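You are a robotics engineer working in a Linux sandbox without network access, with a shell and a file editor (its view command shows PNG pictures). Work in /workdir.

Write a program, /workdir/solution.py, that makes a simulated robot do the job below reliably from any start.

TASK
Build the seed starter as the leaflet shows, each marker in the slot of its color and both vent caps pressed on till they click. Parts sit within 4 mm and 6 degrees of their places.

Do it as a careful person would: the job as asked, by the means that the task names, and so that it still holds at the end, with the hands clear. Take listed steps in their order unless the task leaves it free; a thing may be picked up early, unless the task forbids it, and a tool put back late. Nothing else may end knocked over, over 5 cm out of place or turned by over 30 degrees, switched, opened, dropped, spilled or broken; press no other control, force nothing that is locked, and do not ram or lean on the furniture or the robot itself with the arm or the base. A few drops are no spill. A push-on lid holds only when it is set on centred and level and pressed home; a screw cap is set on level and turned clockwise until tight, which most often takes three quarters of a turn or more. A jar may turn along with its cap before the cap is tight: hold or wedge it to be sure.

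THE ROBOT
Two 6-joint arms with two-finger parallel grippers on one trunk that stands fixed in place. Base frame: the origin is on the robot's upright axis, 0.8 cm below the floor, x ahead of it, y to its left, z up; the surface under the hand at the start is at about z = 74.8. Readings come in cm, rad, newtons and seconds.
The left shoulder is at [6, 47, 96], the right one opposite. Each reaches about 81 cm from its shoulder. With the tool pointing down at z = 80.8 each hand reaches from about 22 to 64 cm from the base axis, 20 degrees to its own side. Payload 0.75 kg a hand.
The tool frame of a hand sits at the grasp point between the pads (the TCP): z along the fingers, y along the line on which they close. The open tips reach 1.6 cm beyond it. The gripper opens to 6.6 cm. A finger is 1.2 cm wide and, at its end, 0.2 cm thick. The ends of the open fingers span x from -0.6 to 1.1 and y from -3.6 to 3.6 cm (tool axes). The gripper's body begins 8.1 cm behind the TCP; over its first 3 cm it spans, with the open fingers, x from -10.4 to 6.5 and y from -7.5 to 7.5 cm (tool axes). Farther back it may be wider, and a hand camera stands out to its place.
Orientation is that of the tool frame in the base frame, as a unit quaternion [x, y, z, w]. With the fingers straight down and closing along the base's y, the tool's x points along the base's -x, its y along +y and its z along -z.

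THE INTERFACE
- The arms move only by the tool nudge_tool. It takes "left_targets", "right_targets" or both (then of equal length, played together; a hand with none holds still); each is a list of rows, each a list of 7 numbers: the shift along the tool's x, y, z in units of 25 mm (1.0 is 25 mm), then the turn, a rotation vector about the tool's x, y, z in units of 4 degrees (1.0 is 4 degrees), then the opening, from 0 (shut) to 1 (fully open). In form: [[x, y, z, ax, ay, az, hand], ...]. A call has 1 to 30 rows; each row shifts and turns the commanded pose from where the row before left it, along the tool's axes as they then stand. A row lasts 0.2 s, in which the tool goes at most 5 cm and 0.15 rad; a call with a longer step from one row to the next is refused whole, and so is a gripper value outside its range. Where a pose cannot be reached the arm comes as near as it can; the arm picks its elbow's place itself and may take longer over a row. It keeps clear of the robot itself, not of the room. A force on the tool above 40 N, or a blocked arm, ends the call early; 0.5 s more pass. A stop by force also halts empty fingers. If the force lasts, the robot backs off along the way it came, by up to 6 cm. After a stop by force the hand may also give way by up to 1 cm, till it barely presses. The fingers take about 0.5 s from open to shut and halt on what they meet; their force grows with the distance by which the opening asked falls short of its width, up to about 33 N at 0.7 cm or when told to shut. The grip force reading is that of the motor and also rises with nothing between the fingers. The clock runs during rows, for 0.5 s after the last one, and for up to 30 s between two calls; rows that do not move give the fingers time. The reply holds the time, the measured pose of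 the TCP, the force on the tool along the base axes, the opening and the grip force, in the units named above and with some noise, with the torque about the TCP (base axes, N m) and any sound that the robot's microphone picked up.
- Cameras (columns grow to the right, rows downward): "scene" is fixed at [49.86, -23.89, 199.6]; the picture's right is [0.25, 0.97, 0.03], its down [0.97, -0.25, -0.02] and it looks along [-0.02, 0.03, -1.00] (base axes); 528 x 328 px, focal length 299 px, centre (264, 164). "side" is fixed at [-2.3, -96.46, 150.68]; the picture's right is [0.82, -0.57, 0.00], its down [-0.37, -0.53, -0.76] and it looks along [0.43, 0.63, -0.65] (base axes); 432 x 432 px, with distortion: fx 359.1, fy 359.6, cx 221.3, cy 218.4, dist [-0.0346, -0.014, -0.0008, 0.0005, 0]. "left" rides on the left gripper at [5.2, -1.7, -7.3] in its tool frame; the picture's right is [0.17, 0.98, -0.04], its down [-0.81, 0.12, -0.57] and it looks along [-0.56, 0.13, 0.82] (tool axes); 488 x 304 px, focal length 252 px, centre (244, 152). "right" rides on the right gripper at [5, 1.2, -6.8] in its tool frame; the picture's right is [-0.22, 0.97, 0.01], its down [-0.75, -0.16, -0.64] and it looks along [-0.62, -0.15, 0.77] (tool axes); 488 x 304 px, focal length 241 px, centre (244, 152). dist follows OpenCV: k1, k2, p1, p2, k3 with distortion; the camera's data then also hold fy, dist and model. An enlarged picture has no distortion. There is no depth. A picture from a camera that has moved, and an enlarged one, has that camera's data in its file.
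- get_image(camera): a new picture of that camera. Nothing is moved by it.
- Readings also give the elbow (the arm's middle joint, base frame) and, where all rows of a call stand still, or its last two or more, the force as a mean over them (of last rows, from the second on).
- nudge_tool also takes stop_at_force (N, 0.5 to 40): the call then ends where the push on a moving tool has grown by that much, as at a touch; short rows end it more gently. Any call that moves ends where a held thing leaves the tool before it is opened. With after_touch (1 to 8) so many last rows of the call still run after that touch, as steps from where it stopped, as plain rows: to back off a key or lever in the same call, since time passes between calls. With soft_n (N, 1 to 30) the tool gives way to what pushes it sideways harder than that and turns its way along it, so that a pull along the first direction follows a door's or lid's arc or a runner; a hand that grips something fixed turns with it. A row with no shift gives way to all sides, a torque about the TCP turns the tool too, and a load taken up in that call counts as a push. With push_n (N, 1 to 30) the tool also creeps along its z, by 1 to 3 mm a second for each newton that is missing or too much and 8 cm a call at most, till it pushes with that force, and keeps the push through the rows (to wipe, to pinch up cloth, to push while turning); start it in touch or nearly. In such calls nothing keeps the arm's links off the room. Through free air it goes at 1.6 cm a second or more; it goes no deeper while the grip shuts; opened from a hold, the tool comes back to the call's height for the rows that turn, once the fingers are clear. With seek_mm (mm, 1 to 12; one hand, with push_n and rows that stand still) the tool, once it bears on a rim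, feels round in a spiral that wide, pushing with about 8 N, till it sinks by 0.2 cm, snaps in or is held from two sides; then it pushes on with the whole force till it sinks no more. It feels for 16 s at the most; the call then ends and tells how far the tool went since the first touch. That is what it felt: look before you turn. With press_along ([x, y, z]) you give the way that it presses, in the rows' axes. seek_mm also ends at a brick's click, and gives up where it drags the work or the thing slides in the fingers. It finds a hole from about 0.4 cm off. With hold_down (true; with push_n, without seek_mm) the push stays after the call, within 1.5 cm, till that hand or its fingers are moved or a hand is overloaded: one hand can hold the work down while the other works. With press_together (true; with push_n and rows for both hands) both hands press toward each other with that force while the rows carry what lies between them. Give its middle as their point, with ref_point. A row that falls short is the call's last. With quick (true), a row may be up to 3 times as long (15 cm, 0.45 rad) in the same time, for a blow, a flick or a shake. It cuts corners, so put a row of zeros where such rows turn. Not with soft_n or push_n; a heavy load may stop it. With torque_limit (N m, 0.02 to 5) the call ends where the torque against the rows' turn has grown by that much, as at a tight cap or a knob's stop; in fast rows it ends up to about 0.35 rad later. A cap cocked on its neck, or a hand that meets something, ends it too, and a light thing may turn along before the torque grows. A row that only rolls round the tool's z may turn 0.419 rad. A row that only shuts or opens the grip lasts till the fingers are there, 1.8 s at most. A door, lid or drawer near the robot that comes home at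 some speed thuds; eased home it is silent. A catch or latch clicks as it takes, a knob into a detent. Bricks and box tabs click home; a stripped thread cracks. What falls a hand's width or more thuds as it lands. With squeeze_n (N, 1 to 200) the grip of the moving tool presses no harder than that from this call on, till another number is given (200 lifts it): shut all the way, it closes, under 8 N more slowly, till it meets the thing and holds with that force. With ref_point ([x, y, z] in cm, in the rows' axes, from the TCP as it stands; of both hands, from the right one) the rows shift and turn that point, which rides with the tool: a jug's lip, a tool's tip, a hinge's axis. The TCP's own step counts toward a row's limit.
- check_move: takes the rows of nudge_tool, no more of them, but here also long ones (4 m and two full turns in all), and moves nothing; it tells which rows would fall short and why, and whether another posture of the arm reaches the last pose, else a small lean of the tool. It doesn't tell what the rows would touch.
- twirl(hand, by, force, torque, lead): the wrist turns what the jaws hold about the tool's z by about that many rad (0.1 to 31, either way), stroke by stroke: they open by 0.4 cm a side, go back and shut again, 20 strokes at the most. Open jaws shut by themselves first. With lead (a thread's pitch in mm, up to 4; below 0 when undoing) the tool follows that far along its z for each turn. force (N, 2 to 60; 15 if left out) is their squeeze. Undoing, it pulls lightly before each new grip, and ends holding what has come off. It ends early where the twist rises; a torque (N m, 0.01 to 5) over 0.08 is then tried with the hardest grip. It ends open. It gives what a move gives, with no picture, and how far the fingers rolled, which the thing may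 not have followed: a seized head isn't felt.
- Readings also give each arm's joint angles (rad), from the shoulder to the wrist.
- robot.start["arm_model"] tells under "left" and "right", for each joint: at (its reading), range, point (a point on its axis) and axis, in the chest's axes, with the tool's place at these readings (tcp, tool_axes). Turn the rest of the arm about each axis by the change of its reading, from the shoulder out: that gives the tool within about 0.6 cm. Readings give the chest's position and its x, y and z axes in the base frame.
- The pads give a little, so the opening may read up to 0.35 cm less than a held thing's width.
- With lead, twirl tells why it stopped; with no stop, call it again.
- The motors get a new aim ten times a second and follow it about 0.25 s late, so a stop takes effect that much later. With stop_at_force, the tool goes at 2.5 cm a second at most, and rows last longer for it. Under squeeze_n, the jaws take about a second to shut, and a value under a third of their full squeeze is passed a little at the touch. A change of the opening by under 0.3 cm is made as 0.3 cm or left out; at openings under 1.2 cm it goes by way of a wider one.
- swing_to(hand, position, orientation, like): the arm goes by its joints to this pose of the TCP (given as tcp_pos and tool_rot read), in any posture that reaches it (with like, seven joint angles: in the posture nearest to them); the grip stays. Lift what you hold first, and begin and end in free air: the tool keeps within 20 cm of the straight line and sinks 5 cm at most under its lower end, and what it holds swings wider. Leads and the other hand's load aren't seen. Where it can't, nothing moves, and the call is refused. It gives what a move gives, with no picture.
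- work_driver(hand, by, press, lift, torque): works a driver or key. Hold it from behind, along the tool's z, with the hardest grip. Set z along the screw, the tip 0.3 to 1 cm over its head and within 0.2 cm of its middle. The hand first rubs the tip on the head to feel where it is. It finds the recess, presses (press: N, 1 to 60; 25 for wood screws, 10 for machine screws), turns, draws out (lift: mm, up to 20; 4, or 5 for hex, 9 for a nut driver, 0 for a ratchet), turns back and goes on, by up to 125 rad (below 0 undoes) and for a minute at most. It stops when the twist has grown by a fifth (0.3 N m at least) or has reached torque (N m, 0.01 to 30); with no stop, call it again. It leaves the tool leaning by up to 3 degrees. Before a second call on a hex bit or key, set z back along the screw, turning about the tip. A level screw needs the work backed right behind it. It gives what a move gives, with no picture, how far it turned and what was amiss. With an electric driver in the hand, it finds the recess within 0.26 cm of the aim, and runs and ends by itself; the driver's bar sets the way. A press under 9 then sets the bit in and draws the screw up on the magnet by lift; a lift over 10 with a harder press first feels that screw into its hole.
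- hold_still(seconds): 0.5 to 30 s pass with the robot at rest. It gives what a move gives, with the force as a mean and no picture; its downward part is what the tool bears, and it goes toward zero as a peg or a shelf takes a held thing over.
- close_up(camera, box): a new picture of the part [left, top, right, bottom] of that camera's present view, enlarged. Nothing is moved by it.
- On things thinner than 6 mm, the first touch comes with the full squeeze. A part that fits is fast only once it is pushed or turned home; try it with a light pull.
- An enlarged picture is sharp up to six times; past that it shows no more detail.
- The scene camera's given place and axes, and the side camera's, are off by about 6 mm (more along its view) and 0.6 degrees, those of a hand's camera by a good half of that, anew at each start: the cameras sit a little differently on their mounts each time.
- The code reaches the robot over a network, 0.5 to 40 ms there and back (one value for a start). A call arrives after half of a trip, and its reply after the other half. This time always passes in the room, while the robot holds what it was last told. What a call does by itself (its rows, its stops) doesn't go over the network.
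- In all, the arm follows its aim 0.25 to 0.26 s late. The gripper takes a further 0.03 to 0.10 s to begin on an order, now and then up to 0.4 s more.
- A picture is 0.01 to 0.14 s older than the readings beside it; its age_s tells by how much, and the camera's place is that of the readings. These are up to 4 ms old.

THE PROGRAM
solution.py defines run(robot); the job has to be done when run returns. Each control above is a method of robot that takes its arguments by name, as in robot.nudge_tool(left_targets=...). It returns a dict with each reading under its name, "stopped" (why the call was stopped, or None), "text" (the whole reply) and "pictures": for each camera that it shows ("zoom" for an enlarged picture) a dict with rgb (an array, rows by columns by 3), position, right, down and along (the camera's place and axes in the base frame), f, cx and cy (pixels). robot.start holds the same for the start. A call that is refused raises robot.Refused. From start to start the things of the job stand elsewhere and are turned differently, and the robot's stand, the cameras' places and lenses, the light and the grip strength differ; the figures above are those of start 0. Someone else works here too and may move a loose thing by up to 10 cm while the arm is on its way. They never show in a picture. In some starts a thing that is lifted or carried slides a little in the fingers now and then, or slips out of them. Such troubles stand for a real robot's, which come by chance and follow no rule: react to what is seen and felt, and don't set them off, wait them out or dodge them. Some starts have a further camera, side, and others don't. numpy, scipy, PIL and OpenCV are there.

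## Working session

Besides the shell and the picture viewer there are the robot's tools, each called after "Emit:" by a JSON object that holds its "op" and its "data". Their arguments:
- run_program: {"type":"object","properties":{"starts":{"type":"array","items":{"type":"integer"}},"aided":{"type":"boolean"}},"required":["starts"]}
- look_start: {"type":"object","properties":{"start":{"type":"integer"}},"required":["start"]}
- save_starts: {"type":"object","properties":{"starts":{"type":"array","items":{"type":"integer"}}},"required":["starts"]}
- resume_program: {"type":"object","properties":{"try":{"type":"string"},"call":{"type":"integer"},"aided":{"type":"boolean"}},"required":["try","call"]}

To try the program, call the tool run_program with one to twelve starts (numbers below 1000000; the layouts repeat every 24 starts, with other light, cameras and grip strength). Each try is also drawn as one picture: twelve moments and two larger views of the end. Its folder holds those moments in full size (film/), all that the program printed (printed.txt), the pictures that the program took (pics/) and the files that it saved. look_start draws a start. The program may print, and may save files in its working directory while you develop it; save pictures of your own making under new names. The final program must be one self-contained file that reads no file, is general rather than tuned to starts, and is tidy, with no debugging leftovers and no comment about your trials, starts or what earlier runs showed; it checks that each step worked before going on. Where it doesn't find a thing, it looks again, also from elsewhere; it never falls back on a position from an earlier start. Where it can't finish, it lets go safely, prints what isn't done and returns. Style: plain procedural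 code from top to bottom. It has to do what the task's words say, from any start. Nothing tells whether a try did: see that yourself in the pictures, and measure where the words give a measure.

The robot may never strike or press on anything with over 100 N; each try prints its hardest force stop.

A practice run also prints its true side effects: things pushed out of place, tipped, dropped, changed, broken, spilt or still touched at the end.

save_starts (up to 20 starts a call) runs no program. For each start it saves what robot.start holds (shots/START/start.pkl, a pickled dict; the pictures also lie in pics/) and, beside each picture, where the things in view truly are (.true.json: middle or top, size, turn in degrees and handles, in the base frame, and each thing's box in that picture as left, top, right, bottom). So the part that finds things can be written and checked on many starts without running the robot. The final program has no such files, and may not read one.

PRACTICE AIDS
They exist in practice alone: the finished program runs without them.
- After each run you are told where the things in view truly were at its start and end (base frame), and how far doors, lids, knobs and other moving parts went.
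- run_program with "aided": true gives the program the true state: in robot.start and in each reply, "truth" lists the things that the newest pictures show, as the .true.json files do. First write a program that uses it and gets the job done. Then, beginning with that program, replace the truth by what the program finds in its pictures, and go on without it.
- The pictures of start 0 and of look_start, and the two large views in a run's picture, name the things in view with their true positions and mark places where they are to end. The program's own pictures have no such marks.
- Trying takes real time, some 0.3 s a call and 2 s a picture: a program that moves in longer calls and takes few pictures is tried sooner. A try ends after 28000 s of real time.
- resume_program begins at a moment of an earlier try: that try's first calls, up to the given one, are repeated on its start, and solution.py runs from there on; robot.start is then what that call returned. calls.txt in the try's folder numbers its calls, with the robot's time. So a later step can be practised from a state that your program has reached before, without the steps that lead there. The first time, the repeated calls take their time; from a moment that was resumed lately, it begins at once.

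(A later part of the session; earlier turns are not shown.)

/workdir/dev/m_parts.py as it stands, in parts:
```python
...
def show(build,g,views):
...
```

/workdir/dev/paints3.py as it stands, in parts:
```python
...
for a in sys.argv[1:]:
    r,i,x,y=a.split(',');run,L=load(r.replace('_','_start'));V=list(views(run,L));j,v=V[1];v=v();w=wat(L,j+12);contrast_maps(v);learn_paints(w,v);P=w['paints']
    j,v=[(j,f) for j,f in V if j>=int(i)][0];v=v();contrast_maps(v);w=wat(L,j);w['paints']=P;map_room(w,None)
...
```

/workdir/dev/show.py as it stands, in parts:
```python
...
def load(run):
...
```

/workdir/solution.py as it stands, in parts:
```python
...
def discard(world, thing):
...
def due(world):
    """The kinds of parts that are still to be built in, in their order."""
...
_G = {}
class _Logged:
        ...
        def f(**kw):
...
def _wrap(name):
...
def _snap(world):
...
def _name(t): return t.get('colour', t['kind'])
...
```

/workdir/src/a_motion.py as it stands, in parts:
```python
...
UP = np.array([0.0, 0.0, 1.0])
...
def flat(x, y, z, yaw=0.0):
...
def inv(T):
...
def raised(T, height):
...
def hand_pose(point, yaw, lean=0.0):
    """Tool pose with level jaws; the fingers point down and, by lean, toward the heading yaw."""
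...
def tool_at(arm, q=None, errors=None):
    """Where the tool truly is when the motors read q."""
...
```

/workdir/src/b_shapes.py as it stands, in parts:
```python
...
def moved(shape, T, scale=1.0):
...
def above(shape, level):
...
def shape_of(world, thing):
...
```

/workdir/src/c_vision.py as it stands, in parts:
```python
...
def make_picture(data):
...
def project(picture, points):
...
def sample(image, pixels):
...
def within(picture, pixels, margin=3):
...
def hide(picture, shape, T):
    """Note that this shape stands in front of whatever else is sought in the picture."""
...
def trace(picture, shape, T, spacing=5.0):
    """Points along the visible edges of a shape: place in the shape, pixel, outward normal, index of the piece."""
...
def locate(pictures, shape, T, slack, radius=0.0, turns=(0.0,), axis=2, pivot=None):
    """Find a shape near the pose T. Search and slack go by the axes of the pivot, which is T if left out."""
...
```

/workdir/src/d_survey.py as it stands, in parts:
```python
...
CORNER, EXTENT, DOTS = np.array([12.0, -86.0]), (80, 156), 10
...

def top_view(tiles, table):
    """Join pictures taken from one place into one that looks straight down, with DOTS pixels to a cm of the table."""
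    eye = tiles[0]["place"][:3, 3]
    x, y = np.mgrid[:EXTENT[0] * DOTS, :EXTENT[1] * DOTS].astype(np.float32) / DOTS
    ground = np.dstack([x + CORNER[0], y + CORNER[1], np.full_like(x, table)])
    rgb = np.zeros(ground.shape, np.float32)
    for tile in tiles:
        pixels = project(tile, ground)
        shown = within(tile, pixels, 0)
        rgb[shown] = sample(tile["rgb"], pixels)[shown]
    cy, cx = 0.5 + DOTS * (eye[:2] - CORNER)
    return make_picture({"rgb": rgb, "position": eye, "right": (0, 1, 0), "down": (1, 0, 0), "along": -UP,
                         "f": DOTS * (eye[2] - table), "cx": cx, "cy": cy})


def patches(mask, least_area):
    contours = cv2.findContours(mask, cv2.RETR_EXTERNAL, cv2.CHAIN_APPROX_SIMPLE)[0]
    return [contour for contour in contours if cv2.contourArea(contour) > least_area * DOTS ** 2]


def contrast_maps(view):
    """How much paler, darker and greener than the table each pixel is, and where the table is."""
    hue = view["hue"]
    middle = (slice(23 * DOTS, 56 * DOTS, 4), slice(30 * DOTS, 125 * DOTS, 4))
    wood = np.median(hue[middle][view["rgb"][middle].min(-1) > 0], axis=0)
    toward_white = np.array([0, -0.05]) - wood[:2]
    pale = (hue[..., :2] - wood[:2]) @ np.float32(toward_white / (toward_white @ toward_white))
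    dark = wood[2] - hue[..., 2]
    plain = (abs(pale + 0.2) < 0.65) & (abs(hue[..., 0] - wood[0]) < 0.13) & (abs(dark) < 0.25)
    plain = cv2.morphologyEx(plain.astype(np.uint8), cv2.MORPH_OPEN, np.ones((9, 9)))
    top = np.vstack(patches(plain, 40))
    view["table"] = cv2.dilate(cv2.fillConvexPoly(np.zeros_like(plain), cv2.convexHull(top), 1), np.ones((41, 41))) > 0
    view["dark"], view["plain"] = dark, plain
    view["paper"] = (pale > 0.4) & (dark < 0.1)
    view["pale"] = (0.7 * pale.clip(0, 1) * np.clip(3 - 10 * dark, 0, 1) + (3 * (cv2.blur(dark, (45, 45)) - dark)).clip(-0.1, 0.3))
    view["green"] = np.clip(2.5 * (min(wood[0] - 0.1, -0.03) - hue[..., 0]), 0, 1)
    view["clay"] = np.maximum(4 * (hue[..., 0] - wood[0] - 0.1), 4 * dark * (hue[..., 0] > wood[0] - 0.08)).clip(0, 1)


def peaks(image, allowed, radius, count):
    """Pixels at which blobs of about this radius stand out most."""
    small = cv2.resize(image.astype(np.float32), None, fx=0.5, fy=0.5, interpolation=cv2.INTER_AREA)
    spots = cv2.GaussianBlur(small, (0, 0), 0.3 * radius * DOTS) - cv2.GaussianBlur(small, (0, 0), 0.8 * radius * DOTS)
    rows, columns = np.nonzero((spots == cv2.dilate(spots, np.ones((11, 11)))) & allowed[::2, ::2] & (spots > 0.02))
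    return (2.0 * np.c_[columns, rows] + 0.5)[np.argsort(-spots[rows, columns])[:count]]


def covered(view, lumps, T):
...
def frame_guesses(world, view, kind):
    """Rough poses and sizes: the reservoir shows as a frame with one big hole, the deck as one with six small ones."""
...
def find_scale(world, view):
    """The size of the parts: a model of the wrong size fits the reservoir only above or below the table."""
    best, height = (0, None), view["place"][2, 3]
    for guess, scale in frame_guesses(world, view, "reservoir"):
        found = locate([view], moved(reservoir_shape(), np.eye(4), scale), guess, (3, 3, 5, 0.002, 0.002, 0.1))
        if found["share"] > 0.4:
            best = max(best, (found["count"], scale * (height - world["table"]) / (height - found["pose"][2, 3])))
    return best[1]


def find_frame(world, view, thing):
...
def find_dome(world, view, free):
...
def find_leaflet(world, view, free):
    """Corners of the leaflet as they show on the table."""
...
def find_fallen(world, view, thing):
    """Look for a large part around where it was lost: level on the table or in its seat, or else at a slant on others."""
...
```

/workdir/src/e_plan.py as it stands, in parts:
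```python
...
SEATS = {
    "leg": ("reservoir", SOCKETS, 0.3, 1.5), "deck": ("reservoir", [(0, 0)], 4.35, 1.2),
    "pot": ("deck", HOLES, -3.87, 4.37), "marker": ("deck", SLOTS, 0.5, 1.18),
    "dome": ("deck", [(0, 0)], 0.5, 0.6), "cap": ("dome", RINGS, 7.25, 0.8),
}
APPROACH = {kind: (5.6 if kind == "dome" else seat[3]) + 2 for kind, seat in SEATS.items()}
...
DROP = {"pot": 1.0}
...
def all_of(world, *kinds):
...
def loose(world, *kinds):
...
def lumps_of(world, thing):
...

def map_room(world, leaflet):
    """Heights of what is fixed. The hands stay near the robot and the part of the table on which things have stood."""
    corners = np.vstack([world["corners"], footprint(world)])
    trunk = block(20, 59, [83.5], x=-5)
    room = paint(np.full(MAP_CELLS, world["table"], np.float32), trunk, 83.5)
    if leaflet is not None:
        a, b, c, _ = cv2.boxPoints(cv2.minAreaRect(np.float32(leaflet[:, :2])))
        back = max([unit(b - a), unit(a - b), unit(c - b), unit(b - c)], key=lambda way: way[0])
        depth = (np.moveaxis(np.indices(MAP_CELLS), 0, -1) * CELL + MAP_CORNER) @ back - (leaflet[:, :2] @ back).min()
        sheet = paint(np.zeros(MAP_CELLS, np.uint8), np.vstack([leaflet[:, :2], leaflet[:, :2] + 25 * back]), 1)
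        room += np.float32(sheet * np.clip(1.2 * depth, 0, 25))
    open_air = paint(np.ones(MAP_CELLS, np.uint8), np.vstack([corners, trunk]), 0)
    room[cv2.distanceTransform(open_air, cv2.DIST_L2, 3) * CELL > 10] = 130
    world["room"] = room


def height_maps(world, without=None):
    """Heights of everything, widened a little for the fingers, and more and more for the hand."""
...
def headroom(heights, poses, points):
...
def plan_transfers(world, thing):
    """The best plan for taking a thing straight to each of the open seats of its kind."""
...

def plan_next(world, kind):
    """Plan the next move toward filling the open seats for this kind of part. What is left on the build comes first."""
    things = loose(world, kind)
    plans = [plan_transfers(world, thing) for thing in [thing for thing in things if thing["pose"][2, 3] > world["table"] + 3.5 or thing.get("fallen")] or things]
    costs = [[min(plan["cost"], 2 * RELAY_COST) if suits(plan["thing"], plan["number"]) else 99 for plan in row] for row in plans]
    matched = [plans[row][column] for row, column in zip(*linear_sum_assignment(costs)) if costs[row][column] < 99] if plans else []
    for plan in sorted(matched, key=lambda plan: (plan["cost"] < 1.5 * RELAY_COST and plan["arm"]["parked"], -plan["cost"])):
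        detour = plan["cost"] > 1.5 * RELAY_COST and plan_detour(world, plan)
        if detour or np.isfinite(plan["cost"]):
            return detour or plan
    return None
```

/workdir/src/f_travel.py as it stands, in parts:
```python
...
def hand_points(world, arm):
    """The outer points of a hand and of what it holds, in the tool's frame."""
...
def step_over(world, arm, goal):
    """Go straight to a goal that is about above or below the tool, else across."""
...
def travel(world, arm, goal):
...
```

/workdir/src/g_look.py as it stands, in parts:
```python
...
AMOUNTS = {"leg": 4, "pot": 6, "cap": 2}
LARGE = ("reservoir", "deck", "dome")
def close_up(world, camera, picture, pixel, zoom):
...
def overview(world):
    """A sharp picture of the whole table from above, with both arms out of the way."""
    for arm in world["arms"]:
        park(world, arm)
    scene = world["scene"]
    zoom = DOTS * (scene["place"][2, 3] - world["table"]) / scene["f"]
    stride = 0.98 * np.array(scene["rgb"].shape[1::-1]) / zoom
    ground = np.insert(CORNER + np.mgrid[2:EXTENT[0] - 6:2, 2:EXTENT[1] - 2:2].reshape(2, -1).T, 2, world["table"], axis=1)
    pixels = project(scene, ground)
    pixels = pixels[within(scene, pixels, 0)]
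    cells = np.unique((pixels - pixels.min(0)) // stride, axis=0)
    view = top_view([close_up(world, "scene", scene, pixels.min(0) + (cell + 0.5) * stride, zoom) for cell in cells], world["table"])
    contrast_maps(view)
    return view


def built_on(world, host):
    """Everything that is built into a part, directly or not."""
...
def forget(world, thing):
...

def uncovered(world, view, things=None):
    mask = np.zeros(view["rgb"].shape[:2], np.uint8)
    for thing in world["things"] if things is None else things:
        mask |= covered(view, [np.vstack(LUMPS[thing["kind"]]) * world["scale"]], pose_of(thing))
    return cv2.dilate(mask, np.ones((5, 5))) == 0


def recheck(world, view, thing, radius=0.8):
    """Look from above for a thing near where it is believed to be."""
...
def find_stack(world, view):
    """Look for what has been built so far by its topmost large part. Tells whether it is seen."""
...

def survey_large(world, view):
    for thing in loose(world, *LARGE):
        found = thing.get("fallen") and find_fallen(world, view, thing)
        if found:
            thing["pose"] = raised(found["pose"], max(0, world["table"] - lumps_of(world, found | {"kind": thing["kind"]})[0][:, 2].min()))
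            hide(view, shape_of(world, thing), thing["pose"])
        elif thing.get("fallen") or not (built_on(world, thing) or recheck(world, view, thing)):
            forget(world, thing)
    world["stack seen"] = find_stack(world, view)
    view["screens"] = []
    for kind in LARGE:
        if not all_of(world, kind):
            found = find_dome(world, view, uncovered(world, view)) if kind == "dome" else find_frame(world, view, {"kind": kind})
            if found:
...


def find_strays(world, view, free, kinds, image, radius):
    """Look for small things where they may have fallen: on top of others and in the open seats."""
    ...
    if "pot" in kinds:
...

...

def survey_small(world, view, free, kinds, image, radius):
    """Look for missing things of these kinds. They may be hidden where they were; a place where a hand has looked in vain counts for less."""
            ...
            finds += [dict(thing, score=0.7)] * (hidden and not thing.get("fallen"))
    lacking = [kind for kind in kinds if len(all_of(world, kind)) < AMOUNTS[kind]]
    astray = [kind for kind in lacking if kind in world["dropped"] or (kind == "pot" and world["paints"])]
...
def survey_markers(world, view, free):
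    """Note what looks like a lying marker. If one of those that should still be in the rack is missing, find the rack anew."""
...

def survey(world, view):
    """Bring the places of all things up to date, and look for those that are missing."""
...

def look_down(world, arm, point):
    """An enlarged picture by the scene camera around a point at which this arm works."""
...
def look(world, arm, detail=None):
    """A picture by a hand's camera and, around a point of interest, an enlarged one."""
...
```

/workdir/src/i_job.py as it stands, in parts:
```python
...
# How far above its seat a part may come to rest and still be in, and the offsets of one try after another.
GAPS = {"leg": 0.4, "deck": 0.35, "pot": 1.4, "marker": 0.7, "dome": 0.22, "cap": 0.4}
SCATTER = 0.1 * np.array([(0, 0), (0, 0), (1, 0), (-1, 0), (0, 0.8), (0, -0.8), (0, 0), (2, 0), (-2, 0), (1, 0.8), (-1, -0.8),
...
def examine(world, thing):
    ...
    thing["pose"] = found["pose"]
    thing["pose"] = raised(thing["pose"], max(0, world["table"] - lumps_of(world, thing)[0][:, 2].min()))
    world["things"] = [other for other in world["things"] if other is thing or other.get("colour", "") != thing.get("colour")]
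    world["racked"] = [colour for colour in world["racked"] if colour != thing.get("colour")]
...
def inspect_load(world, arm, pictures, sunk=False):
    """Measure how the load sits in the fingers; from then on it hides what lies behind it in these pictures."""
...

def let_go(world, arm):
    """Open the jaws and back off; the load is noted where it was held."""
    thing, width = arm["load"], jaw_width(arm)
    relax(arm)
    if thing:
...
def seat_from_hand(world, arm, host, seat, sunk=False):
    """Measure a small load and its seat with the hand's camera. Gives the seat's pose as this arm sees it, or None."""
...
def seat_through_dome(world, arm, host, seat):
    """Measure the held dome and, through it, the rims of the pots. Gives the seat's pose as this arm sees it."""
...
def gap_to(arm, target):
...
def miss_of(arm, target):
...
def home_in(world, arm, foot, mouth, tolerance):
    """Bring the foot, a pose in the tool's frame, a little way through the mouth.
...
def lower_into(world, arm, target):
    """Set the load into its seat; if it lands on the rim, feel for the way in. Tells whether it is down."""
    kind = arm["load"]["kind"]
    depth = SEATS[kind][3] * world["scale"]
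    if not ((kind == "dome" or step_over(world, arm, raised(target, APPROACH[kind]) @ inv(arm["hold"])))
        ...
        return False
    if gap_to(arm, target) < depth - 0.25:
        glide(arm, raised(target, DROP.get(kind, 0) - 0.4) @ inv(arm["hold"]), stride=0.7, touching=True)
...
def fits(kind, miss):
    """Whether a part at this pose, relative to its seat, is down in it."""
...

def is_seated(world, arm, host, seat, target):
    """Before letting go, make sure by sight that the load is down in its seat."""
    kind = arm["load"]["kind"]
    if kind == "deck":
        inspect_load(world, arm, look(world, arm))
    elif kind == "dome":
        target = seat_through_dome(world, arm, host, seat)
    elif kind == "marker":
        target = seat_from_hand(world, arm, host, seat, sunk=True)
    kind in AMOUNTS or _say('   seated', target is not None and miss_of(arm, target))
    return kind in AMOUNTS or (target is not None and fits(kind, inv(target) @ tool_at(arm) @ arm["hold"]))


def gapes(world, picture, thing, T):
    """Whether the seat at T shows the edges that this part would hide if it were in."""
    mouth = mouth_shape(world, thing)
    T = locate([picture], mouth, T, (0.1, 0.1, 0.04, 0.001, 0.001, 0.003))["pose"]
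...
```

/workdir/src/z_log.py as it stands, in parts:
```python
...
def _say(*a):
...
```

```bash
cd /workdir && python3 dev/show.py 044_82 115 117 119; cp pics/a.png pics/b.png; python3 dev/show.py 044_84 189 191 193; python3 -c "
import cv2,numpy as np
cv2.imwrite('pics/b.png',np.vstack([cv2.imread('pics/b.png'),cv2.imread('pics/a.png')]))"; cat src/c_vision.py
```

```text
# ---------------------------------------------------------------- fitting shapes to pictures

SHARP_EDGE = 0.06


def make_picture(data):
    u, _, vt = np.linalg.svd(np.column_stack([data["right"], data["down"], data["along"]]))
    place = pose(data["position"])
    place[:3, :3] = u @ vt
    rgb = np.asarray(data["rgb"], np.float32)
    hue = colour_space(cv2.GaussianBlur(rgb, (0, 0), 0.7))
    return {"rgb": rgb, "hue": hue, "tones": {"any": hue}, "screens": [],
            "f": data["f"], "centre": np.array([data["cx"], data["cy"]]) - 0.5, "read": place, "place": place}


def colour_space(rgb):
    """Red against green, yellow against blue, and a little lightness, all in logarithms."""
    return np.log(np.asarray(rgb, np.float32) + 12) @ np.float32([[1, 0.4, 0.15], [-1, 0.4, 0.15], [0, -0.8, 0.15]])


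def likeness(picture, tone):
    if tone not in picture["tones"]:
        colour, weight = TONES[tone]
        gloom = (tone == "pale") * (2.0 - picture["hue"][..., 2]).clip(0)
        picture["tones"][tone] = -size((picture["hue"] - colour_space(colour)) * np.float32([1, 1, weight])) - gloom
    return picture["tones"][tone]


def project(picture, points):
    seen = carry(inv(picture["place"]), points)
    return picture["centre"] + picture["f"] * seen[..., :2] / np.maximum(seen[..., 2:], 0.3)


def ray_hit(picture, pixels, height):
    rays = np.insert((np.asarray(pixels, float) - picture["centre"]) / picture["f"], 2, 1, axis=-1) @ picture["place"][:3, :3].T
    return picture["place"][:3, 3] + rays * (height - picture["place"][2, 3]) / rays[..., 2:]


def sample(image, pixels):
    pixels = pixels.astype(np.float32)
    return cv2.remap(image, pixels[..., 0], pixels[..., 1], cv2.INTER_LINEAR, borderMode=cv2.BORDER_REPLICATE)


def within(picture, pixels, margin=3):
    return ((pixels > margin) & (pixels < np.array(picture["rgb"].shape[1::-1]) - 1 - margin)).all(-1)


def silhouette(picture, T, corners):
    """Outline of a convex piece: its corners in order, their pixels, and the outward normals of its sides."""
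    corners = corners[carry(inv(picture["place"]) @ T, corners)[:, 2] > 0.8]
    if len(corners) < 3:
        return None
    pixels = project(picture, carry(T, corners))
    order = cv2.convexHull(pixels.astype(np.float32), returnPoints=False)[:, 0]
    sides = np.roll(pixels[order], -1, 0) - pixels[order]
    return corners[order], pixels[order], unit(sides[:, ::-1] * [1, -1])


def outside(outline, pixels):
    return (pixels @ outline[2].T - (outline[1] * outline[2]).sum(1)).max(-1)


def hide(picture, shape, T):
    """Note that this shape stands in front of whatever else is sought in the picture."""
    picture["screens"] += filter(None, (silhouette(picture, T, part["corners"]) for part in shape))


def trace(picture, shape, T, spacing=5.0):
    """Points along the visible edges of a shape: place in the shape, pixel, outward normal, index of the piece."""
    eye = carry(inv(T), picture["place"][:3, 3])
    outlines = [silhouette(picture, T, part["corners"]) if part["facing"] is None or (eye - part["corners"][0]) @ part["facing"] > 0 else None
                for part in shape]
    found = [(np.zeros((0, 3)), np.zeros((0, 2)), np.zeros((0, 2)), np.zeros(0, int))]
    for index, (part, outline) in enumerate(zip(shape, outlines)):
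        if outline is None or part["tone"] is None:
            continue
        corners, pixels, normals = outline
        run = np.r_[0, np.cumsum(np.linalg.norm(np.roll(pixels, -1, 0) - pixels, axis=1))]
        count = int(np.clip(run[-1] / spacing, 10, 400))
        at = np.interp((np.arange(count) + 0.5) / count * run[-1], run, np.arange(len(run)))
        side = np.minimum(at.astype(int), len(corners) - 1)
        points = corners[side] + (np.roll(corners, -1, 0) - corners)[side] * (at - side)[:, None]
        pixels = project(picture, carry(T, points))
        keep = within(picture, pixels)
        if not keep.any():
            continue
        for other, cover in zip(shape, outlines):
            if other is not part and cover is not None and other["rank"] >= max(part["rank"], 1) and not other["through"]:
                keep &= outside(cover, pixels) > 0.7
        if part["through"] and outlines[index + part["through"]] is not None:
            keep &= outside(outlines[index + part["through"]], pixels) < 0.2
        for screen in picture["screens"]:
            keep &= outside(screen, pixels) > picture["f"] / 100
        found.append((points[keep], pixels[keep], normals[side][keep], np.full(keep.sum(), index)))
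    return [np.concatenate(column) for column in zip(*found)]


def find_edges(picture, shape, pixels, normals, pieces, reach):
    """How far out along each normal the piece's tone ends, and how sharply."""
    steps = np.arange(-reach - 2.5, reach + 2.6, 0.5)
    lines = pixels[:, None] + steps[:, None] * normals[:, None]
    tones = np.array([part["tone"] for part in shape])[pieces]
    fall = np.zeros((len(lines), len(steps) - 10), np.float32)
    for tone in set(tones):
        profile = sample(likeness(picture, tone), lines[tones == tone])
        drop = profile[:, 2:-8] - profile[:, 8:-2]
        fall[tones == tone] = size(drop) if tone == "any" else drop
    best = np.argmax(np.sqrt(np.maximum(fall, 0)) * np.exp(-0.4 * (steps[5:-5] / reach) ** 2), axis=1)
    rows, near = np.arange(len(best)), best[:, None] + np.arange(11)
    colours = sample(picture["rgb"], lines[rows[:, None], near])
    change = (np.diff(colours, axis=1) * unit(colours[:, 8] - colours[:, 2])[:, None]).sum(-1).clip(1e-3) ** 2
    return (change * (steps[near[:, :-1]] + 0.25)).sum(1) / change.sum(1), fall[rows, best]


def fit(pictures, shape, T, slack, reaches=(6, 3, 2), guess=None):
    """Pull a shape's edges onto the pictures. slack: how far it may be from guess, along and about its own axes."""
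    guess = T if guess is None else guess
    prior = np.diag(np.array(slack, float) ** -2)
    result = {"pose": T, "share": 0.0, "count": 0, "weight": np.zeros((6, 6)), "contrast": 0.0}
    for reach in reaches:
        slopes, gaps, widths, falls = [], [], [], []
        for picture in pictures:
            points, pixels, normals, pieces = trace(picture, shape, T)
            if len(points):
                view = inv(picture["place"]) @ T
                seen = carry(view, points)
                zoom = picture["f"] / seen[:, 2]
                gap, fall = find_edges(picture, shape, pixels, normals, pieces, round(reach * max(1, np.median(zoom) / 35)))
                push = np.c_[normals, -(normals * seen[:, :2]).sum(1) / seen[:, 2]] * zoom[:, None] @ view[:3, :3]
                slopes.append(np.c_[push, np.cross(points, push)])
                gaps.append(gap), widths.append(0.4 + 0.012 * zoom), falls.append(fall)
        if sum(map(len, gaps)) < 8:
            return dict(result, share=0.0, count=0, contrast=0.0)
        slopes, gaps, widths, falls = map(np.concatenate, (slopes, gaps, widths, falls))
        sharp = np.clip(falls / SHARP_EDGE - 0.5, 0, 1)
        step = np.zeros(6)
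        for loose in (reach, reach / 2, reach / 3, reach / 4):
            miss = (gaps - slopes @ step) / widths
            trust = sharp / (1 + (miss / max(1.0, loose)) ** 2) ** 1.5 / widths ** 2
            trust *= min(0.5, 40 / (sharp.sum() + 1))
            weight = slopes.T @ (slopes * trust[:, None])
            step = np.linalg.solve(weight + prior, slopes.T @ (trust * gaps) + prior @ twist(inv(T) @ guess))
        T = T @ pose(step[:3], step[3:])
        matched = (abs(miss) < 2) & (falls > SHARP_EDGE)
        result = {"pose": T, "share": matched.mean(), "count": matched.sum(), "weight": weight, "contrast": np.sqrt(falls[matched]).sum() / max(len(falls), 20)}
    return result


def search(picture, shape, T, radius, turns=(0.0,), axis=2):
    """Coarse search: slide the shape by up to radius across one of its axes and try some turns about that axis."""
    view = inv(picture["place"]) @ T
    points = trace(picture, shape, T, 12)[0]
    middle = points.mean(0) if len(points) else shape[0]["corners"].mean(0)
    zoom = picture["f"] / np.linalg.norm(carry(view, middle))
    count = int(np.clip(radius * zoom / 1.5, 2, 14))
    blur = max(1, round(0.6 * radius * zoom / count))
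    grid = np.mgrid[-count:count + 1, -count:count + 1].reshape(2, -1).T / count
    grid = grid[(grid ** 2).sum(1) < 1.1]
    shifts = np.insert(grid * radius, axis, 0, axis=1) @ T[:3, :3].T
    slopes = {}
    for tone in {part["tone"] for part in shape} - {None}:
        if (tone, blur) not in picture["tones"]:
            soft = np.atleast_3d(cv2.GaussianBlur(likeness(picture, tone), (0, 0), blur))
            slope = np.stack(np.gradient(soft, axis=(1, 0)), -1) * np.float32(-2.5 * blur)
            picture["tones"][tone, blur] = np.take_along_axis(slope, size(slope).argmax(-1)[..., None, None], 2)[:, :, 0] if tone == "any" else slope[:, :, 0]
        slopes[tone] = picture["tones"][tone, blur]
    best, best_score = T, 0.0
    for turn in turns:
        turned = T @ swivel(turn, axis)
        points, _, normals, pieces = trace(picture, shape, turned, 12)
        if len(points) < 6:
            continue
        pixels = project(picture, carry(turned, points)[:, None] + shifts)
        tones = np.array([part["tone"] for part in shape])[pieces]
        fall = np.zeros(pixels.shape[:2])
        for tone in set(tones):
            fall[tones == tone] = (sample(slopes[tone], pixels[tones == tone]) * normals[tones == tone, None]).sum(-1)
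        fall[tones == "any"] = abs(fall[tones == "any"])
        score = (fall / (abs(fall) + 0.15) * within(picture, pixels)).mean(0) * (1 - 0.15 * (grid ** 2).sum(1))
        if score.max() > best_score:
            best, best_score = pose(shifts[score.argmax()]) @ turned, score.max()
    return best


def locate(pictures, shape, T, slack, radius=0.0, turns=(0.0,), axis=2, pivot=None):
    """Find a shape near the pose T. Search and slack go by the axes of the pivot, which is T if left out."""
    pivot = T if pivot is None else pivot
    local = inv(pivot) @ T
    shape = moved(shape, local)
    start = search(pictures[0], shape, pivot, radius, turns, axis) if radius else pivot
    found = fit(pictures, shape, start, slack, guess=pivot)
    return dict(found, pose=found["pose"] @ local)


def merit(found):
    return found["count"] * (2 - 1 / max(found["share"], 0.1))


def locate_best(picture, shape, T, slack, radii, **options):
    """The best find from searches of several widths."""
    return max((locate([picture], shape, T, slack, radius, **options) for radius in radii), key=lambda found: found["count"] * found["share"])


def locate_marker(picture, shape, T, along, across):
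    """A standing marker shows faintly: go by how its colour differs from the background, and try many starts."""
    tone, rgb = shape[0]["tone"], cv2.GaussianBlur(picture["rgb"], (0, 0), 0.7)
    change = TONES[tone][0] - np.median(rgb[:len(rgb) // 3], axis=(0, 1))
    picture = dict(picture, tones={tone: rgb @ np.float32(unit(change - change.mean()) / 100)})
    starts = [T @ flat(x, y, 0) for x in np.arange(-along, along + 0.1, 0.5) for y in np.arange(-across, across + 0.1, 0.25)]
    finds = [fit([picture], shape, start, (0.1 + along / 3, across, 0.12, 0.06, 0.04, 0.06), guess=T) for start in starts]
    return max(finds, key=lambda found: found["contrast"] * (1 - size((found["pose"] - T)[:3, 3]) / 10))
```

View /workdir/pics/b.png

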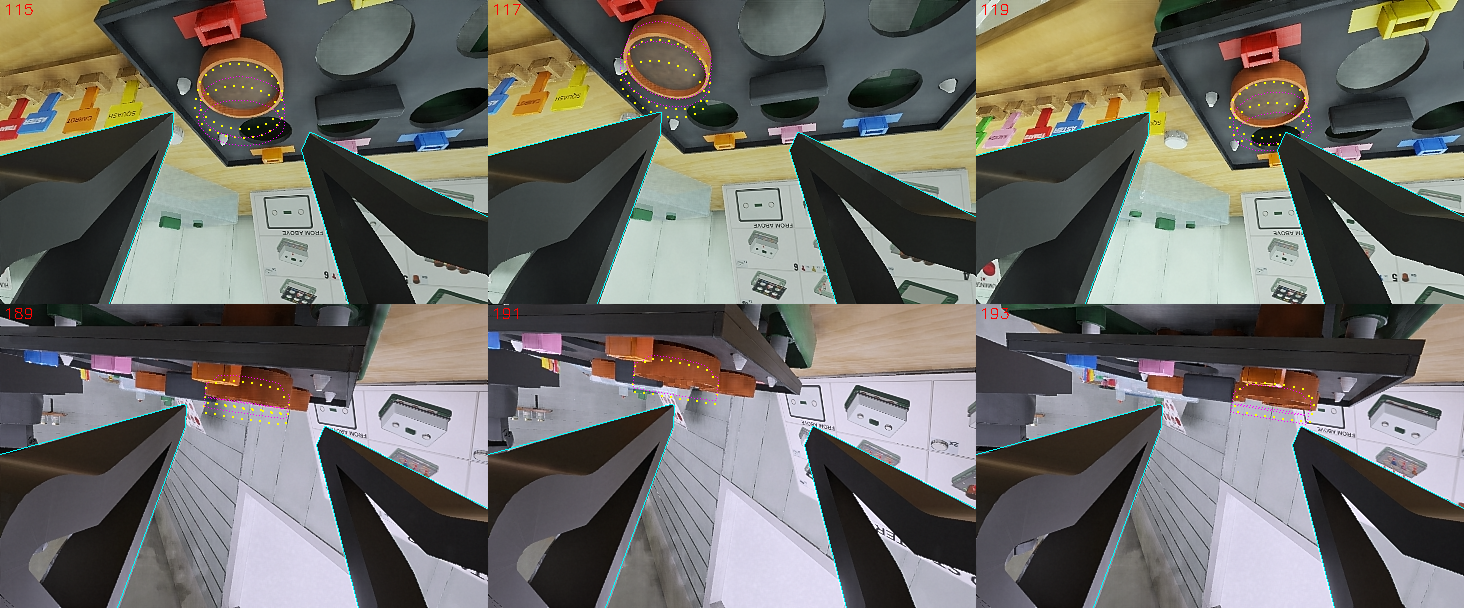

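```bash
cd /workdir && cat > dev/wch.py <<'E'
"""width change between the last seat measurement and the bite"""
import sys,glob,re,pickle,collections
st=collections.defaultdict(list)
for d in sorted(sum([glob.glob('/workdir/runs/%s_start*'%p) for p in sys.argv[1:]],[])):
    try:T=open(d+'/trace.txt').read().split('\n');L=pickle.load(open(d+'/log.pkl','rb'))['log']
    except Exception:continue
    kind=side=None;m=None
    def W(i):
        while side+'_width' not in L[i-1].get('r',{}):i-=1
        return L[i-1]['r'][side+'_width']
    for k,l in enumerate(T):
        p=l.split()
        if len(p)<2:continue
        if p[1]=='PICK' and p[2]!='FAILED':kind,side=p[2],p[3];kind=kind if kind in('pot','leg','cap','deck','dome','reservoir') else 'marker'
        if len(p)>2 and p[2] in('load','SLID'):m=int(p[0])
        if p[1]=='pecks' and m:
            dw=round(W(int(p[0])-1)-W(m),2);m=None
            nxt=' / '.join(' '.join(x.split()[1:]) for x in T[k+1:k+3])
            st[kind].append(dw)
            if abs(dw)>.005:print(d[-11:],p[0],kind,dw,nxt[:110])
for k,v in st.items():print(k,sorted(collections.Counter(v).items()))
E
python3 dev/wch.py '03[0-6]' '044' | tail -50
```

```text
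/030_start1 923 cap -2.79 pressed [0.09 -0.04 -0.28] [5. -8. 12.] / pressed [0.12 -0.02 -0.29] [4. -8. 17.]
/030_start1 966 cap -2.82 pressed [0.03 0.12 -0.28] [-7. -7. 10.] / TEXT heard: snap
030_start10 762 cap -2.91 pressed [0.12 0.1 -0.31] [1. 2. 10.] / pressed [0.05 0.06 -0.32] [-5. -4. 14.]
030_start10 818 cap -2.91 TEXT heard: snap / pressed [0.1 -0.11 -0.28] [2. -4. 12.]
/030_start6 174 leg -0.01 TEXT the right : [-0.21, -0.64, -1.68] | stop 3 (right hand): it sank; the commanded pose is now the measured 
/030_start8 879 cap -2.81 pressed [0.13 -0.09 -0.22] [-2. -0. 13.] / pressed [0.08 -0. -0.23] [-1. -1. 16.]
/030_start8 931 cap -2.81 pressed [0.12 0.04 -0.21] [0. 1. 12.] / TEXT heard: snap
032_start18 175 leg -0.01 down [0.04 0.12 -0.09] [-3. -1. 5.] / fit#70 spot_host 0.90 53 [0.11 -0.09 0.25] [0.3 -0.1 -0.2]
032_start18 420 pot -0.01 down [-0.16 0.13 1.] [-1. -1. 5.] / fit#167 spot_host 0.75 268 [-0.01 0.05 -0.23] [0. 0.5 -0.3]
034_start52 253 leg -0.02 TEXT the left : [-0.82, 0.25, -1.59] | stop 3 (left hand): it sank; the commanded pose is now the measured one
034_start62 268 leg -0.03 TEXT the right : [0.0, 0.14, -0.34] / felt [0.64 0.19 1.43 0.01 -0.04 0.02] [1. 0. 10.]
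035_start61 201 leg 0.03 TEXT the right : [0.02, -0.01, -0.59] / felt [0.41 0.13 0.88 -0. -0.02 -0.01] [-2. -2. 10.]
035_start68 156 leg 0.04 TEXT the left : [0.02, -0.02, -0.66] | stop 3 (left hand): it sank; the commanded pose is now the measured one
036_start75 461 pot -0.02 TEXT the left : [-0.68, -0.69, -1.02] | stop 3 (left hand): it sank; the commanded pose is now the measured on
036_start75 554 pot -0.01 TEXT the left : [0.15, 0.18, -0.09] / felt [0.47 -0.2 4.79 -0.01 0. 0.] [-2. 3. 10.]
036_start75 570 pot -0.02 TEXT the left : [0.04, 0.09, -0.04] / felt [0.5 0.26 4.74 -0. -0. -0.01] [-2. 4. 10.]
044_start74 467 pot 0.02 down [-1.23 0.11 1.72] [-2. -6. 18.] / TEXT the right : [0.09, 0.05, -0.05]
leg [(-0.03, 1), (-0.02, 1), (-0.01, 2), (0.0, 172), (0.03, 1), (0.04, 1)]
deck [(0.0, 39)]
pot [(-0.02, 2), (-0.01, 2), (0.0, 277), (0.02, 1)]
marker [(0.0, 242)]
dome [(0.0, 41)]
cap [(-2.91, 2), (-2.82, 1), (-2.81, 2), (-2.79, 1), (0.0, 61)]
```

```bash
cd /workdir && cat src/h_calib.py; grep -n "def hand_pose" -A6 src/a_motion.py
```

```text
# ---------------------------------------------------------------- learning the errors of arms and cameras

TABLE_GUESS = 74.8
SCENE_DOUBT = np.array([0.5, 0.5, 0.9, 0.008, 0.008, 0.008, 1.5])


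def dropped(eye, seen, height):
    """The level pose at this height that lies on the same ray from the eye as the pose seen."""
    ray = eye[:3, :3] @ seen[:3, 3]
    return flat(*eye[:3, 3] + ray * (height - eye[2, 3]) / ray[2], yaw_of(eye @ seen))


def calibrate(world, sightings):
    """Fit the errors of the arms and of the scene camera, the table's height and the parts' size to the sightings."""
    scene, doubt = world["scene"], np.r_[ARM_DOUBT, ARM_DOUBT, SCENE_DOUBT]
    from_above = inv(scene["place"])
    yardstick = from_above @ all_of(world, "reservoir")[0]["pose"]

    def unpack(x):
        *arm_errors, rest = np.split(x * doubt, [len(ARM_DOUBT), 2 * len(ARM_DOUBT)])
        eye, table = scene["read"] @ pose(rest[:3], rest[3:6]), TABLE_GUESS + rest[6]
        distances = [size((dropped(*view[:1], yardstick, view[1]) - view[0])[:3, 3]) for view in ((eye, table), (scene["place"], world["table"]))]
        return arm_errors, eye, table, world["scale"] * distances[0] / distances[1]

    def misfit(x):
        arm_errors, eye, table, scale = unpack(x)
        misses = [x]
        for arm, errors in zip(world["arms"], arm_errors):
            own = [sighting for sighting in sightings if sighting["arm"] is arm]
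            if own:
                cameras = tool_at(arm, np.array([sighting["q"] for sighting in own]), errors) @ arm["mount"]
                expected = inv(cameras) @ [dropped(eye, from_above @ sighting["thing"]["pose"], table) for sighting in own]
                expected[:, :3, 3] *= [[sighting["scale"] / scale] for sighting in own]
                miss = twist(expected @ inv([sighting["seen"] for sighting in own]))
                miss = np.einsum("nij,nj->ni", [sighting["trust"] for sighting in own], miss)
                misses.append((miss / (1 + (size(miss) / 6) ** 2)[:, None] ** 0.25).ravel())
        return np.concatenate(misses)

    world["errors"] = least_squares(misfit, world["errors"], ftol=1e-3, max_nfev=15).x
    arm_errors, eye, table, scale = unpack(world["errors"])
    for arm, errors in zip(world["arms"], arm_errors):
        arm["errors"] = errors
    for thing in world["things"]:
        foot = flat(*thing["pose"][:2, 3], world["table"])
        thing["pose"] = dropped(eye, from_above @ foot, table) @ inv(foot) @ thing["pose"]
    scene["place"], world["table"], world["scale"] = eye, table, scale


def viewpoints(world, arm, count):
    """Poses, as unlike as can be, from which the hand's camera has one of the large parts in view."""
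    heights = np.maximum(widened(height_maps(world)[2], 2), world["table"] + 8)
    options = []
    for thing, yaw, lean, distance in itertools.product(all_of(world, *LARGE), np.arange(0, 6.2, 0.52), (-0.35, 0, 0.35, 0.7), (23, 31)):
        T = hand_pose(thing["pose"][:3, 3] + (thing["kind"] == "dome") * 4 * UP, yaw, lean)
        T = T @ pose(-carry(arm["mount"], distance * unit([0, -0.25, 1])))
        if strain(arm, T) < 0.9 and headroom(heights, T, hand_points(world, arm)) > 3:
            options.append((thing, T))
    if not options:
        return []
    spots = angles_for(arm, np.array([T for _, T in options])) * [3, 2.5, 1.5, 0.8, 1, 0.35]
    order = [size(spots - np.median(spots, axis=0)).argmin()]
    while len(order) < min(count, len(options)):
        order.append(size(spots[:, None] - spots[order]).min(1).argmax())
    for k in range(1, len(order)):
        order[k:] = sorted(order[k:], key=lambda index: size((spots[index] - spots[order[k - 1]]) * [1, 1, 1, 1, 1, 3]))
    return [options[index] for index in order]


def sight(world, arm, thing, radius):
    """Measure a large part with the hand's camera, for the calibration."""
    pictures, shape = look(world, arm), shape_of(world, thing)
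    slack = (5, 5, 5, 0.2, 0.2, 0.3)
    found = locate(pictures, shape, thing["pose"], slack, radius, np.linspace(-0.05, 0.05, 2 * round(radius) + 1) * radius)
    found = locate(pictures, shape, found["pose"], slack)
    if found["share"] < 0.55 or found["count"] < 80:
        return None
    seen = inv(pictures[0]["place"]) @ found["pose"]
    turn = seen[:3, :3]
    lever = np.block([[turn, np.cross(seen[:3, 3], turn.T).T], [0 * turn, turn]])
    scatter = lever @ inv(found["weight"] + np.eye(6)) @ lever.T + np.diag(np.repeat([0.05, 0.002], 3) ** 2)
    return {"arm": arm, "q": arm["q"], "thing": thing, "seen": seen, "scale": world["scale"], "trust": np.linalg.cholesky(inv(scatter)).T}


def get_bearings(world):
    """Find the parts, then show the large ones to both hands until the arms' errors are known."""
    for arm in world["arms"]:
        mount_camera(arm)
        measure_play(arm)
    for _ in range(3):
        view = overview(world)
        world["scale"] = find_scale(world, view)
        if world["scale"]:
            break
    else:
        return False
    survey(world, view)
    sightings = []
    for _ in range(3):
        lacking = [arm for arm in world["arms"] if sum(sighting["arm"] is arm for sighting in sightings) < 6]
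        if not lacking:
            break
        for arm in lacking:
            for thing, T in viewpoints(world, arm, 9):
                if travel(world, arm, T):
                    sighting = sight(world, arm, thing, 2 if sum(other["arm"] is arm for other in sightings) > 3 else 5)
                    if sighting:
                        sightings.append(sighting)
                        calibrate(world, sightings)
        view = overview(world)
        survey(world, view)
        learn_paints(world, view)
        sightings = [sighting for sighting in sightings if any(sighting["thing"] is thing for thing in world["things"])]
        calibrate(world, sightings)
    world["corners"] = footprint(world)
    world["top"] = widened(paint(np.zeros(MAP_CELLS, np.uint8), world["corners"], 1), 0.6)
    return bool(sightings)


92:def hand_pose(point, yaw, lean=0.0):
93-    """Tool pose with level jaws; the fingers point down and, by lean, toward the heading yaw."""
94-    return flat(*point, yaw) @ swivel(np.pi - lean, 1)
95-
96-
97-# ---------------------------------------------------------------- arms
98-
```

```bash
cd /workdir && cp -r src bak/src10 && ./ed <<'E'
ed('g', ('def survey_large', 'def find_strays'), '''def review(world, view):
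    """Bring the places of the known things up to date and forget those that do not show. Gives those that may only be hidden."""
    for thing in loose(world, *LARGE):
        found = thing.get("fallen") and find_fallen(world, view, thing)
        if found:
            thing["pose"] = found["pose"]
            keep_above_table(world, thing)
            hide(view, shape_of(world, thing), thing["pose"])
        elif thing.get("fallen") or not (built_on(world, thing) or recheck(world, view, thing)):
            forget(world, thing)
    world["stack seen"] = find_stack(world, view)
    view["screens"] = []
    gone = [thing for thing in loose(world, *AMOUNTS) if thing.get("fallen") or not recheck(world, view, thing)]
    for thing in gone:
        forget(world, thing)
    shown = np.uint8(uncovered(world, view))
    return [thing for thing in gone if not thing.get("fallen") and cv2.mean(shown, covered(view, lumps_of(world, thing), np.eye(4)))[0] < 0.75]


''',
('def survey_small', '    lacking = [kind'), '''def survey_small(world, view, free, hidden, kinds, image, radius):
    """Look for missing things of these kinds. They may be hidden where they were; a place where a hand has looked in vain counts for less."""
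    finds = [dict(thing, score=0.7) for thing in hidden if thing["kind"] in kinds]
''',
('def survey(world', 'def look_down'), '''def find_missing(world, view, hidden=()):
    """Look for all things whose places are not known. Gives the corners of the leaflet, among whose drawings nothing is sought."""
    for kind in LARGE:
        if not all_of(world, kind):
            found = find_dome(world, view, uncovered(world, view)) if kind == "dome" else find_frame(world, view, {"kind": kind})
            if found:
                world["things"].append({"kind": kind, "pose": found["pose"]})
    free = view["table"].copy()
    leaflet = find_leaflet(world, view, free & uncovered(world, view))
    if leaflet is not None:
        free &= covered(view, [leaflet], np.eye(4)) == 0
    free &= (cv2.blur(np.float32(view["plain"]), (121, 121)) > 0.2) | ~uncovered(world, view, all_of(world, *LARGE))
    survey_small(world, view, free, hidden, ["pot"], view["clay"], 2.5)
    survey_markers(world, view, free)
    survey_small(world, view, free, hidden, ["leg", "cap"], view["pale"], 1.2)
    return leaflet


def survey(world, view):
    """Look everything over from above."""
    world["wood"] = view["wood"]
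    map_room(world, find_missing(world, view, review(world, view)))


def look_around(world, kind):
    """Look from elsewhere, with the hands' cameras over one part of the table after another, until a loose part of this kind is found."""
    for arm, heading, reach in itertools.product(world["arms"], (0.9, 0.2), (34, 47, 60)):
        heading *= -np.sign(arm["shoulder"][1])
        T = flat(*arm["shoulder"][:2], world["table"] + 26, heading) @ hand_pose((reach, 0, 0), 0, 0.15)
        if not loose(world, kind) and headroom(height_maps(world)[2], T, hand_points(world, arm)) > 3 and travel(world, arm, T):
            view = top_view(look(world, arm), world["table"])
            view["hue"] += world["wood"] - view["wood"]
            find_missing(world, view)


''',
'''    view = top_view([close_up(world, "scene", scene, pixels.min(0) + (cell + 0.5) * stride, zoom) for cell in cells], world["table"])
    contrast_maps(view)
    return view''', '''    view = top_view([close_up(world, "scene", scene, pixels.min(0) + (cell + 0.5) * stride, zoom) for cell in cells], world["table"])
    world["wood"] = view["wood"]
    return view''',
'''    world["wood"] = view["wood"]
    map_room(''','    map_room(',
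'def uncovered(', '''def keep_above_table(world, thing):
    thing["pose"] = raised(thing["pose"], max(0, world["table"] - lumps_of(world, thing)[0][:, 2].min()))


def uncovered(''')
ed('d', ('def top_view', 'def patches'), '',
'''    top = np.vstack(patches(plain, 40))
    view["table"] = cv2.dilate(cv2.fillConvexPoly(np.zeros_like(plain), cv2.convexHull(top), 1), np.ones((41, 41))) > 0
    view["dark"], view["plain"] = dark, plain''', '''    top = np.vstack(patches(plain, 40) or [np.zeros((1, 1, 2), np.int32)])
    view["table"] = cv2.dilate(cv2.fillConvexPoly(np.zeros_like(plain), cv2.convexHull(top), 1), np.ones((41, 41))) > 0
    view["dark"], view["plain"], view["wood"] = dark, plain, wood''',
'def peaks(', '''def top_view(tiles, table):
    """Join pictures taken from one place into one that looks straight down, with DOTS pixels to a cm of the table."""
    eye = tiles[0]["place"][:3, 3]
    x, y = np.mgrid[:EXTENT[0] * DOTS, :EXTENT[1] * DOTS].astype(np.float32) / DOTS
    ground = np.dstack([x + CORNER[0], y + CORNER[1], np.full_like(x, table)])
    rgb = np.zeros(ground.shape, np.float32)
    for tile in tiles:
        pixels, image = project(tile, ground), tile["rgb"].copy()
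        for _, outline, _ in tile["screens"]:
            cv2.fillConvexPoly(image, np.int32(outline), 0)
        shown = within(tile, pixels, 0)
        rgb[shown] = sample(image, pixels)[shown]
    cy, cx = 0.5 + DOTS * (eye[:2] - CORNER)
    view = make_picture({"rgb": rgb, "position": eye, "right": (0, 1, 0), "down": (1, 0, 0), "along": -UP,
                         "f": DOTS * (eye[2] - table), "cx": cx, "cy": cy})
    contrast_maps(view)
    return view


def peaks(''',
'''    for guess, scale in frame_guesses(world, view, "reservoir"):
        found = locate([view], moved(''', '''    for guess, scale in frame_guesses(world, view, "reservoir") + [(thing["pose"], 1.0) for thing in all_of(world, "reservoir")]:
        found = locate([view], moved(''')
ed('h', '''        world["scale"] = find_scale(world, view)
        if world["scale"]:
            break
    else:
        return False
''', '''        scale = find_scale(world, view)
        if scale:
            break
        look_around(world, "reservoir")
    else:
        return False
    world["scale"] = scale
''')
ed('e', ('def plan_next', '    costs = [[min'), '''def plan_among(world, things):
    """Plan the next move toward building one of these parts in. The awkward ones go first, while there is most room."""
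    plans = [plan_transfers(world, thing) for thing in things]
''', '''            return detour or plan
    return None
''', '''            return detour or plan
    return None


def plan_next(world, kind):
    """Plan the next move for this kind of part. What has fallen or is left on the build comes first, unless it is hemmed in."""
    things = loose(world, kind)
    strays = [thing for thing in things if thing["pose"][2, 3] > world["table"] + 3.5 or thing.get("fallen")]
    return plan_among(world, strays) or (len(strays) < len(things) and plan_among(world, things))
''')
ed('i', '''    thing["pose"] = raised(thing["pose"], max(0, world["table"] - lumps_of(world, thing)[0][:, 2].min()))
''', '''    keep_above_table(world, thing)
''', '"pot": 1.4,', '"pot": 2.6,',
('    kind = arm["load"]["kind"]\n    depth =', '    if gap_to(arm, target) < depth'), '''    kind, width = arm["load"]["kind"], arm["width"]
    depth = SEATS[kind][3] * world["scale"]
    if kind != "dome" and not step_over(world, arm, raised(target, APPROACH[kind]) @ inv(arm["hold"])):
        return False
    has_slid = abs(arm["width"] - width) > 0.015
    if has_slid or not home_in(world, arm, arm["hold"], raised(target, depth), 0.15 if kind == "pot" else 0.055):
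        return False
''',
('def is_seated', 'def gapes'), '''def is_seated(world, arm, host, seat, target):
    """Before letting go, make sure by sight that the load is down in its seat, or for a pot, that it will drop into it."""
    kind = arm["load"]["kind"]
    if kind in ("deck", "pot"):
        inspect_load(world, arm, look(world, arm), sunk=True)
    elif kind == "dome":
        target = seat_through_dome(world, arm, host, seat)
    elif kind == "marker":
        target = seat_from_hand(world, arm, host, seat, sunk=True)
    else:
        return True
    _say('   seated', target is not None and miss_of(arm, target))
    return target is not None and fits(kind, inv(raised(target, 2 * DROP.get(kind, 0))) @ tool_at(arm) @ arm["hold"])


''',
'''            let_go(world, arm)
            done = (confirm''', '''            let_go(world, arm)
            if kind in DROP:
                thing["pose"] = target
            done = (confirm''')
E
sed -i 's/;contrast_maps(v)//; s/contrast_maps(v);//' dev/*.py mk; ./mk; grep -n "contrast_maps" dev/*.py | head
```

```text
(no output)
```

```bash
cd /workdir && ./ed <<'E'
ed('i', '''        rounds[kind] += 1
''', '''        rounds[kind] += 1
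        if rounds[kind] % 3 == 0:
            look_around(world, kind if all_of(world, "reservoir") else "reservoir")
''')
ed('z', '_DROPS = {}', '''_HIDE = set()
@_wrap('survey')
def _(f, world, *a):
    f(world, *a)
    if 'top' in world and due(world)[0] in _HIDE:
        for t in loose(world, due(world)[0]): _say('HIDE', _name(t), t['pose'][:3, 3]); forget(world, t)
@_wrap('look_around')
def _(f, world, kind):
    n = len(_G['L'].log); f(world, kind); _HIDE.discard(kind)
    if len(_G['L'].log) > n: _snap(world); _say('AROUND', kind, *['%s %s %.2f' % (_name(t), t['pose'][:3, 3].round(1), t.get('score', 0)) for t in loose(world, kind)])
_DROPS = {}''')
E
./mk; echo "_HIDE.update(['leg','deck','pot','dome','cap'])" >> solution.py
```

```text
(no output)
```

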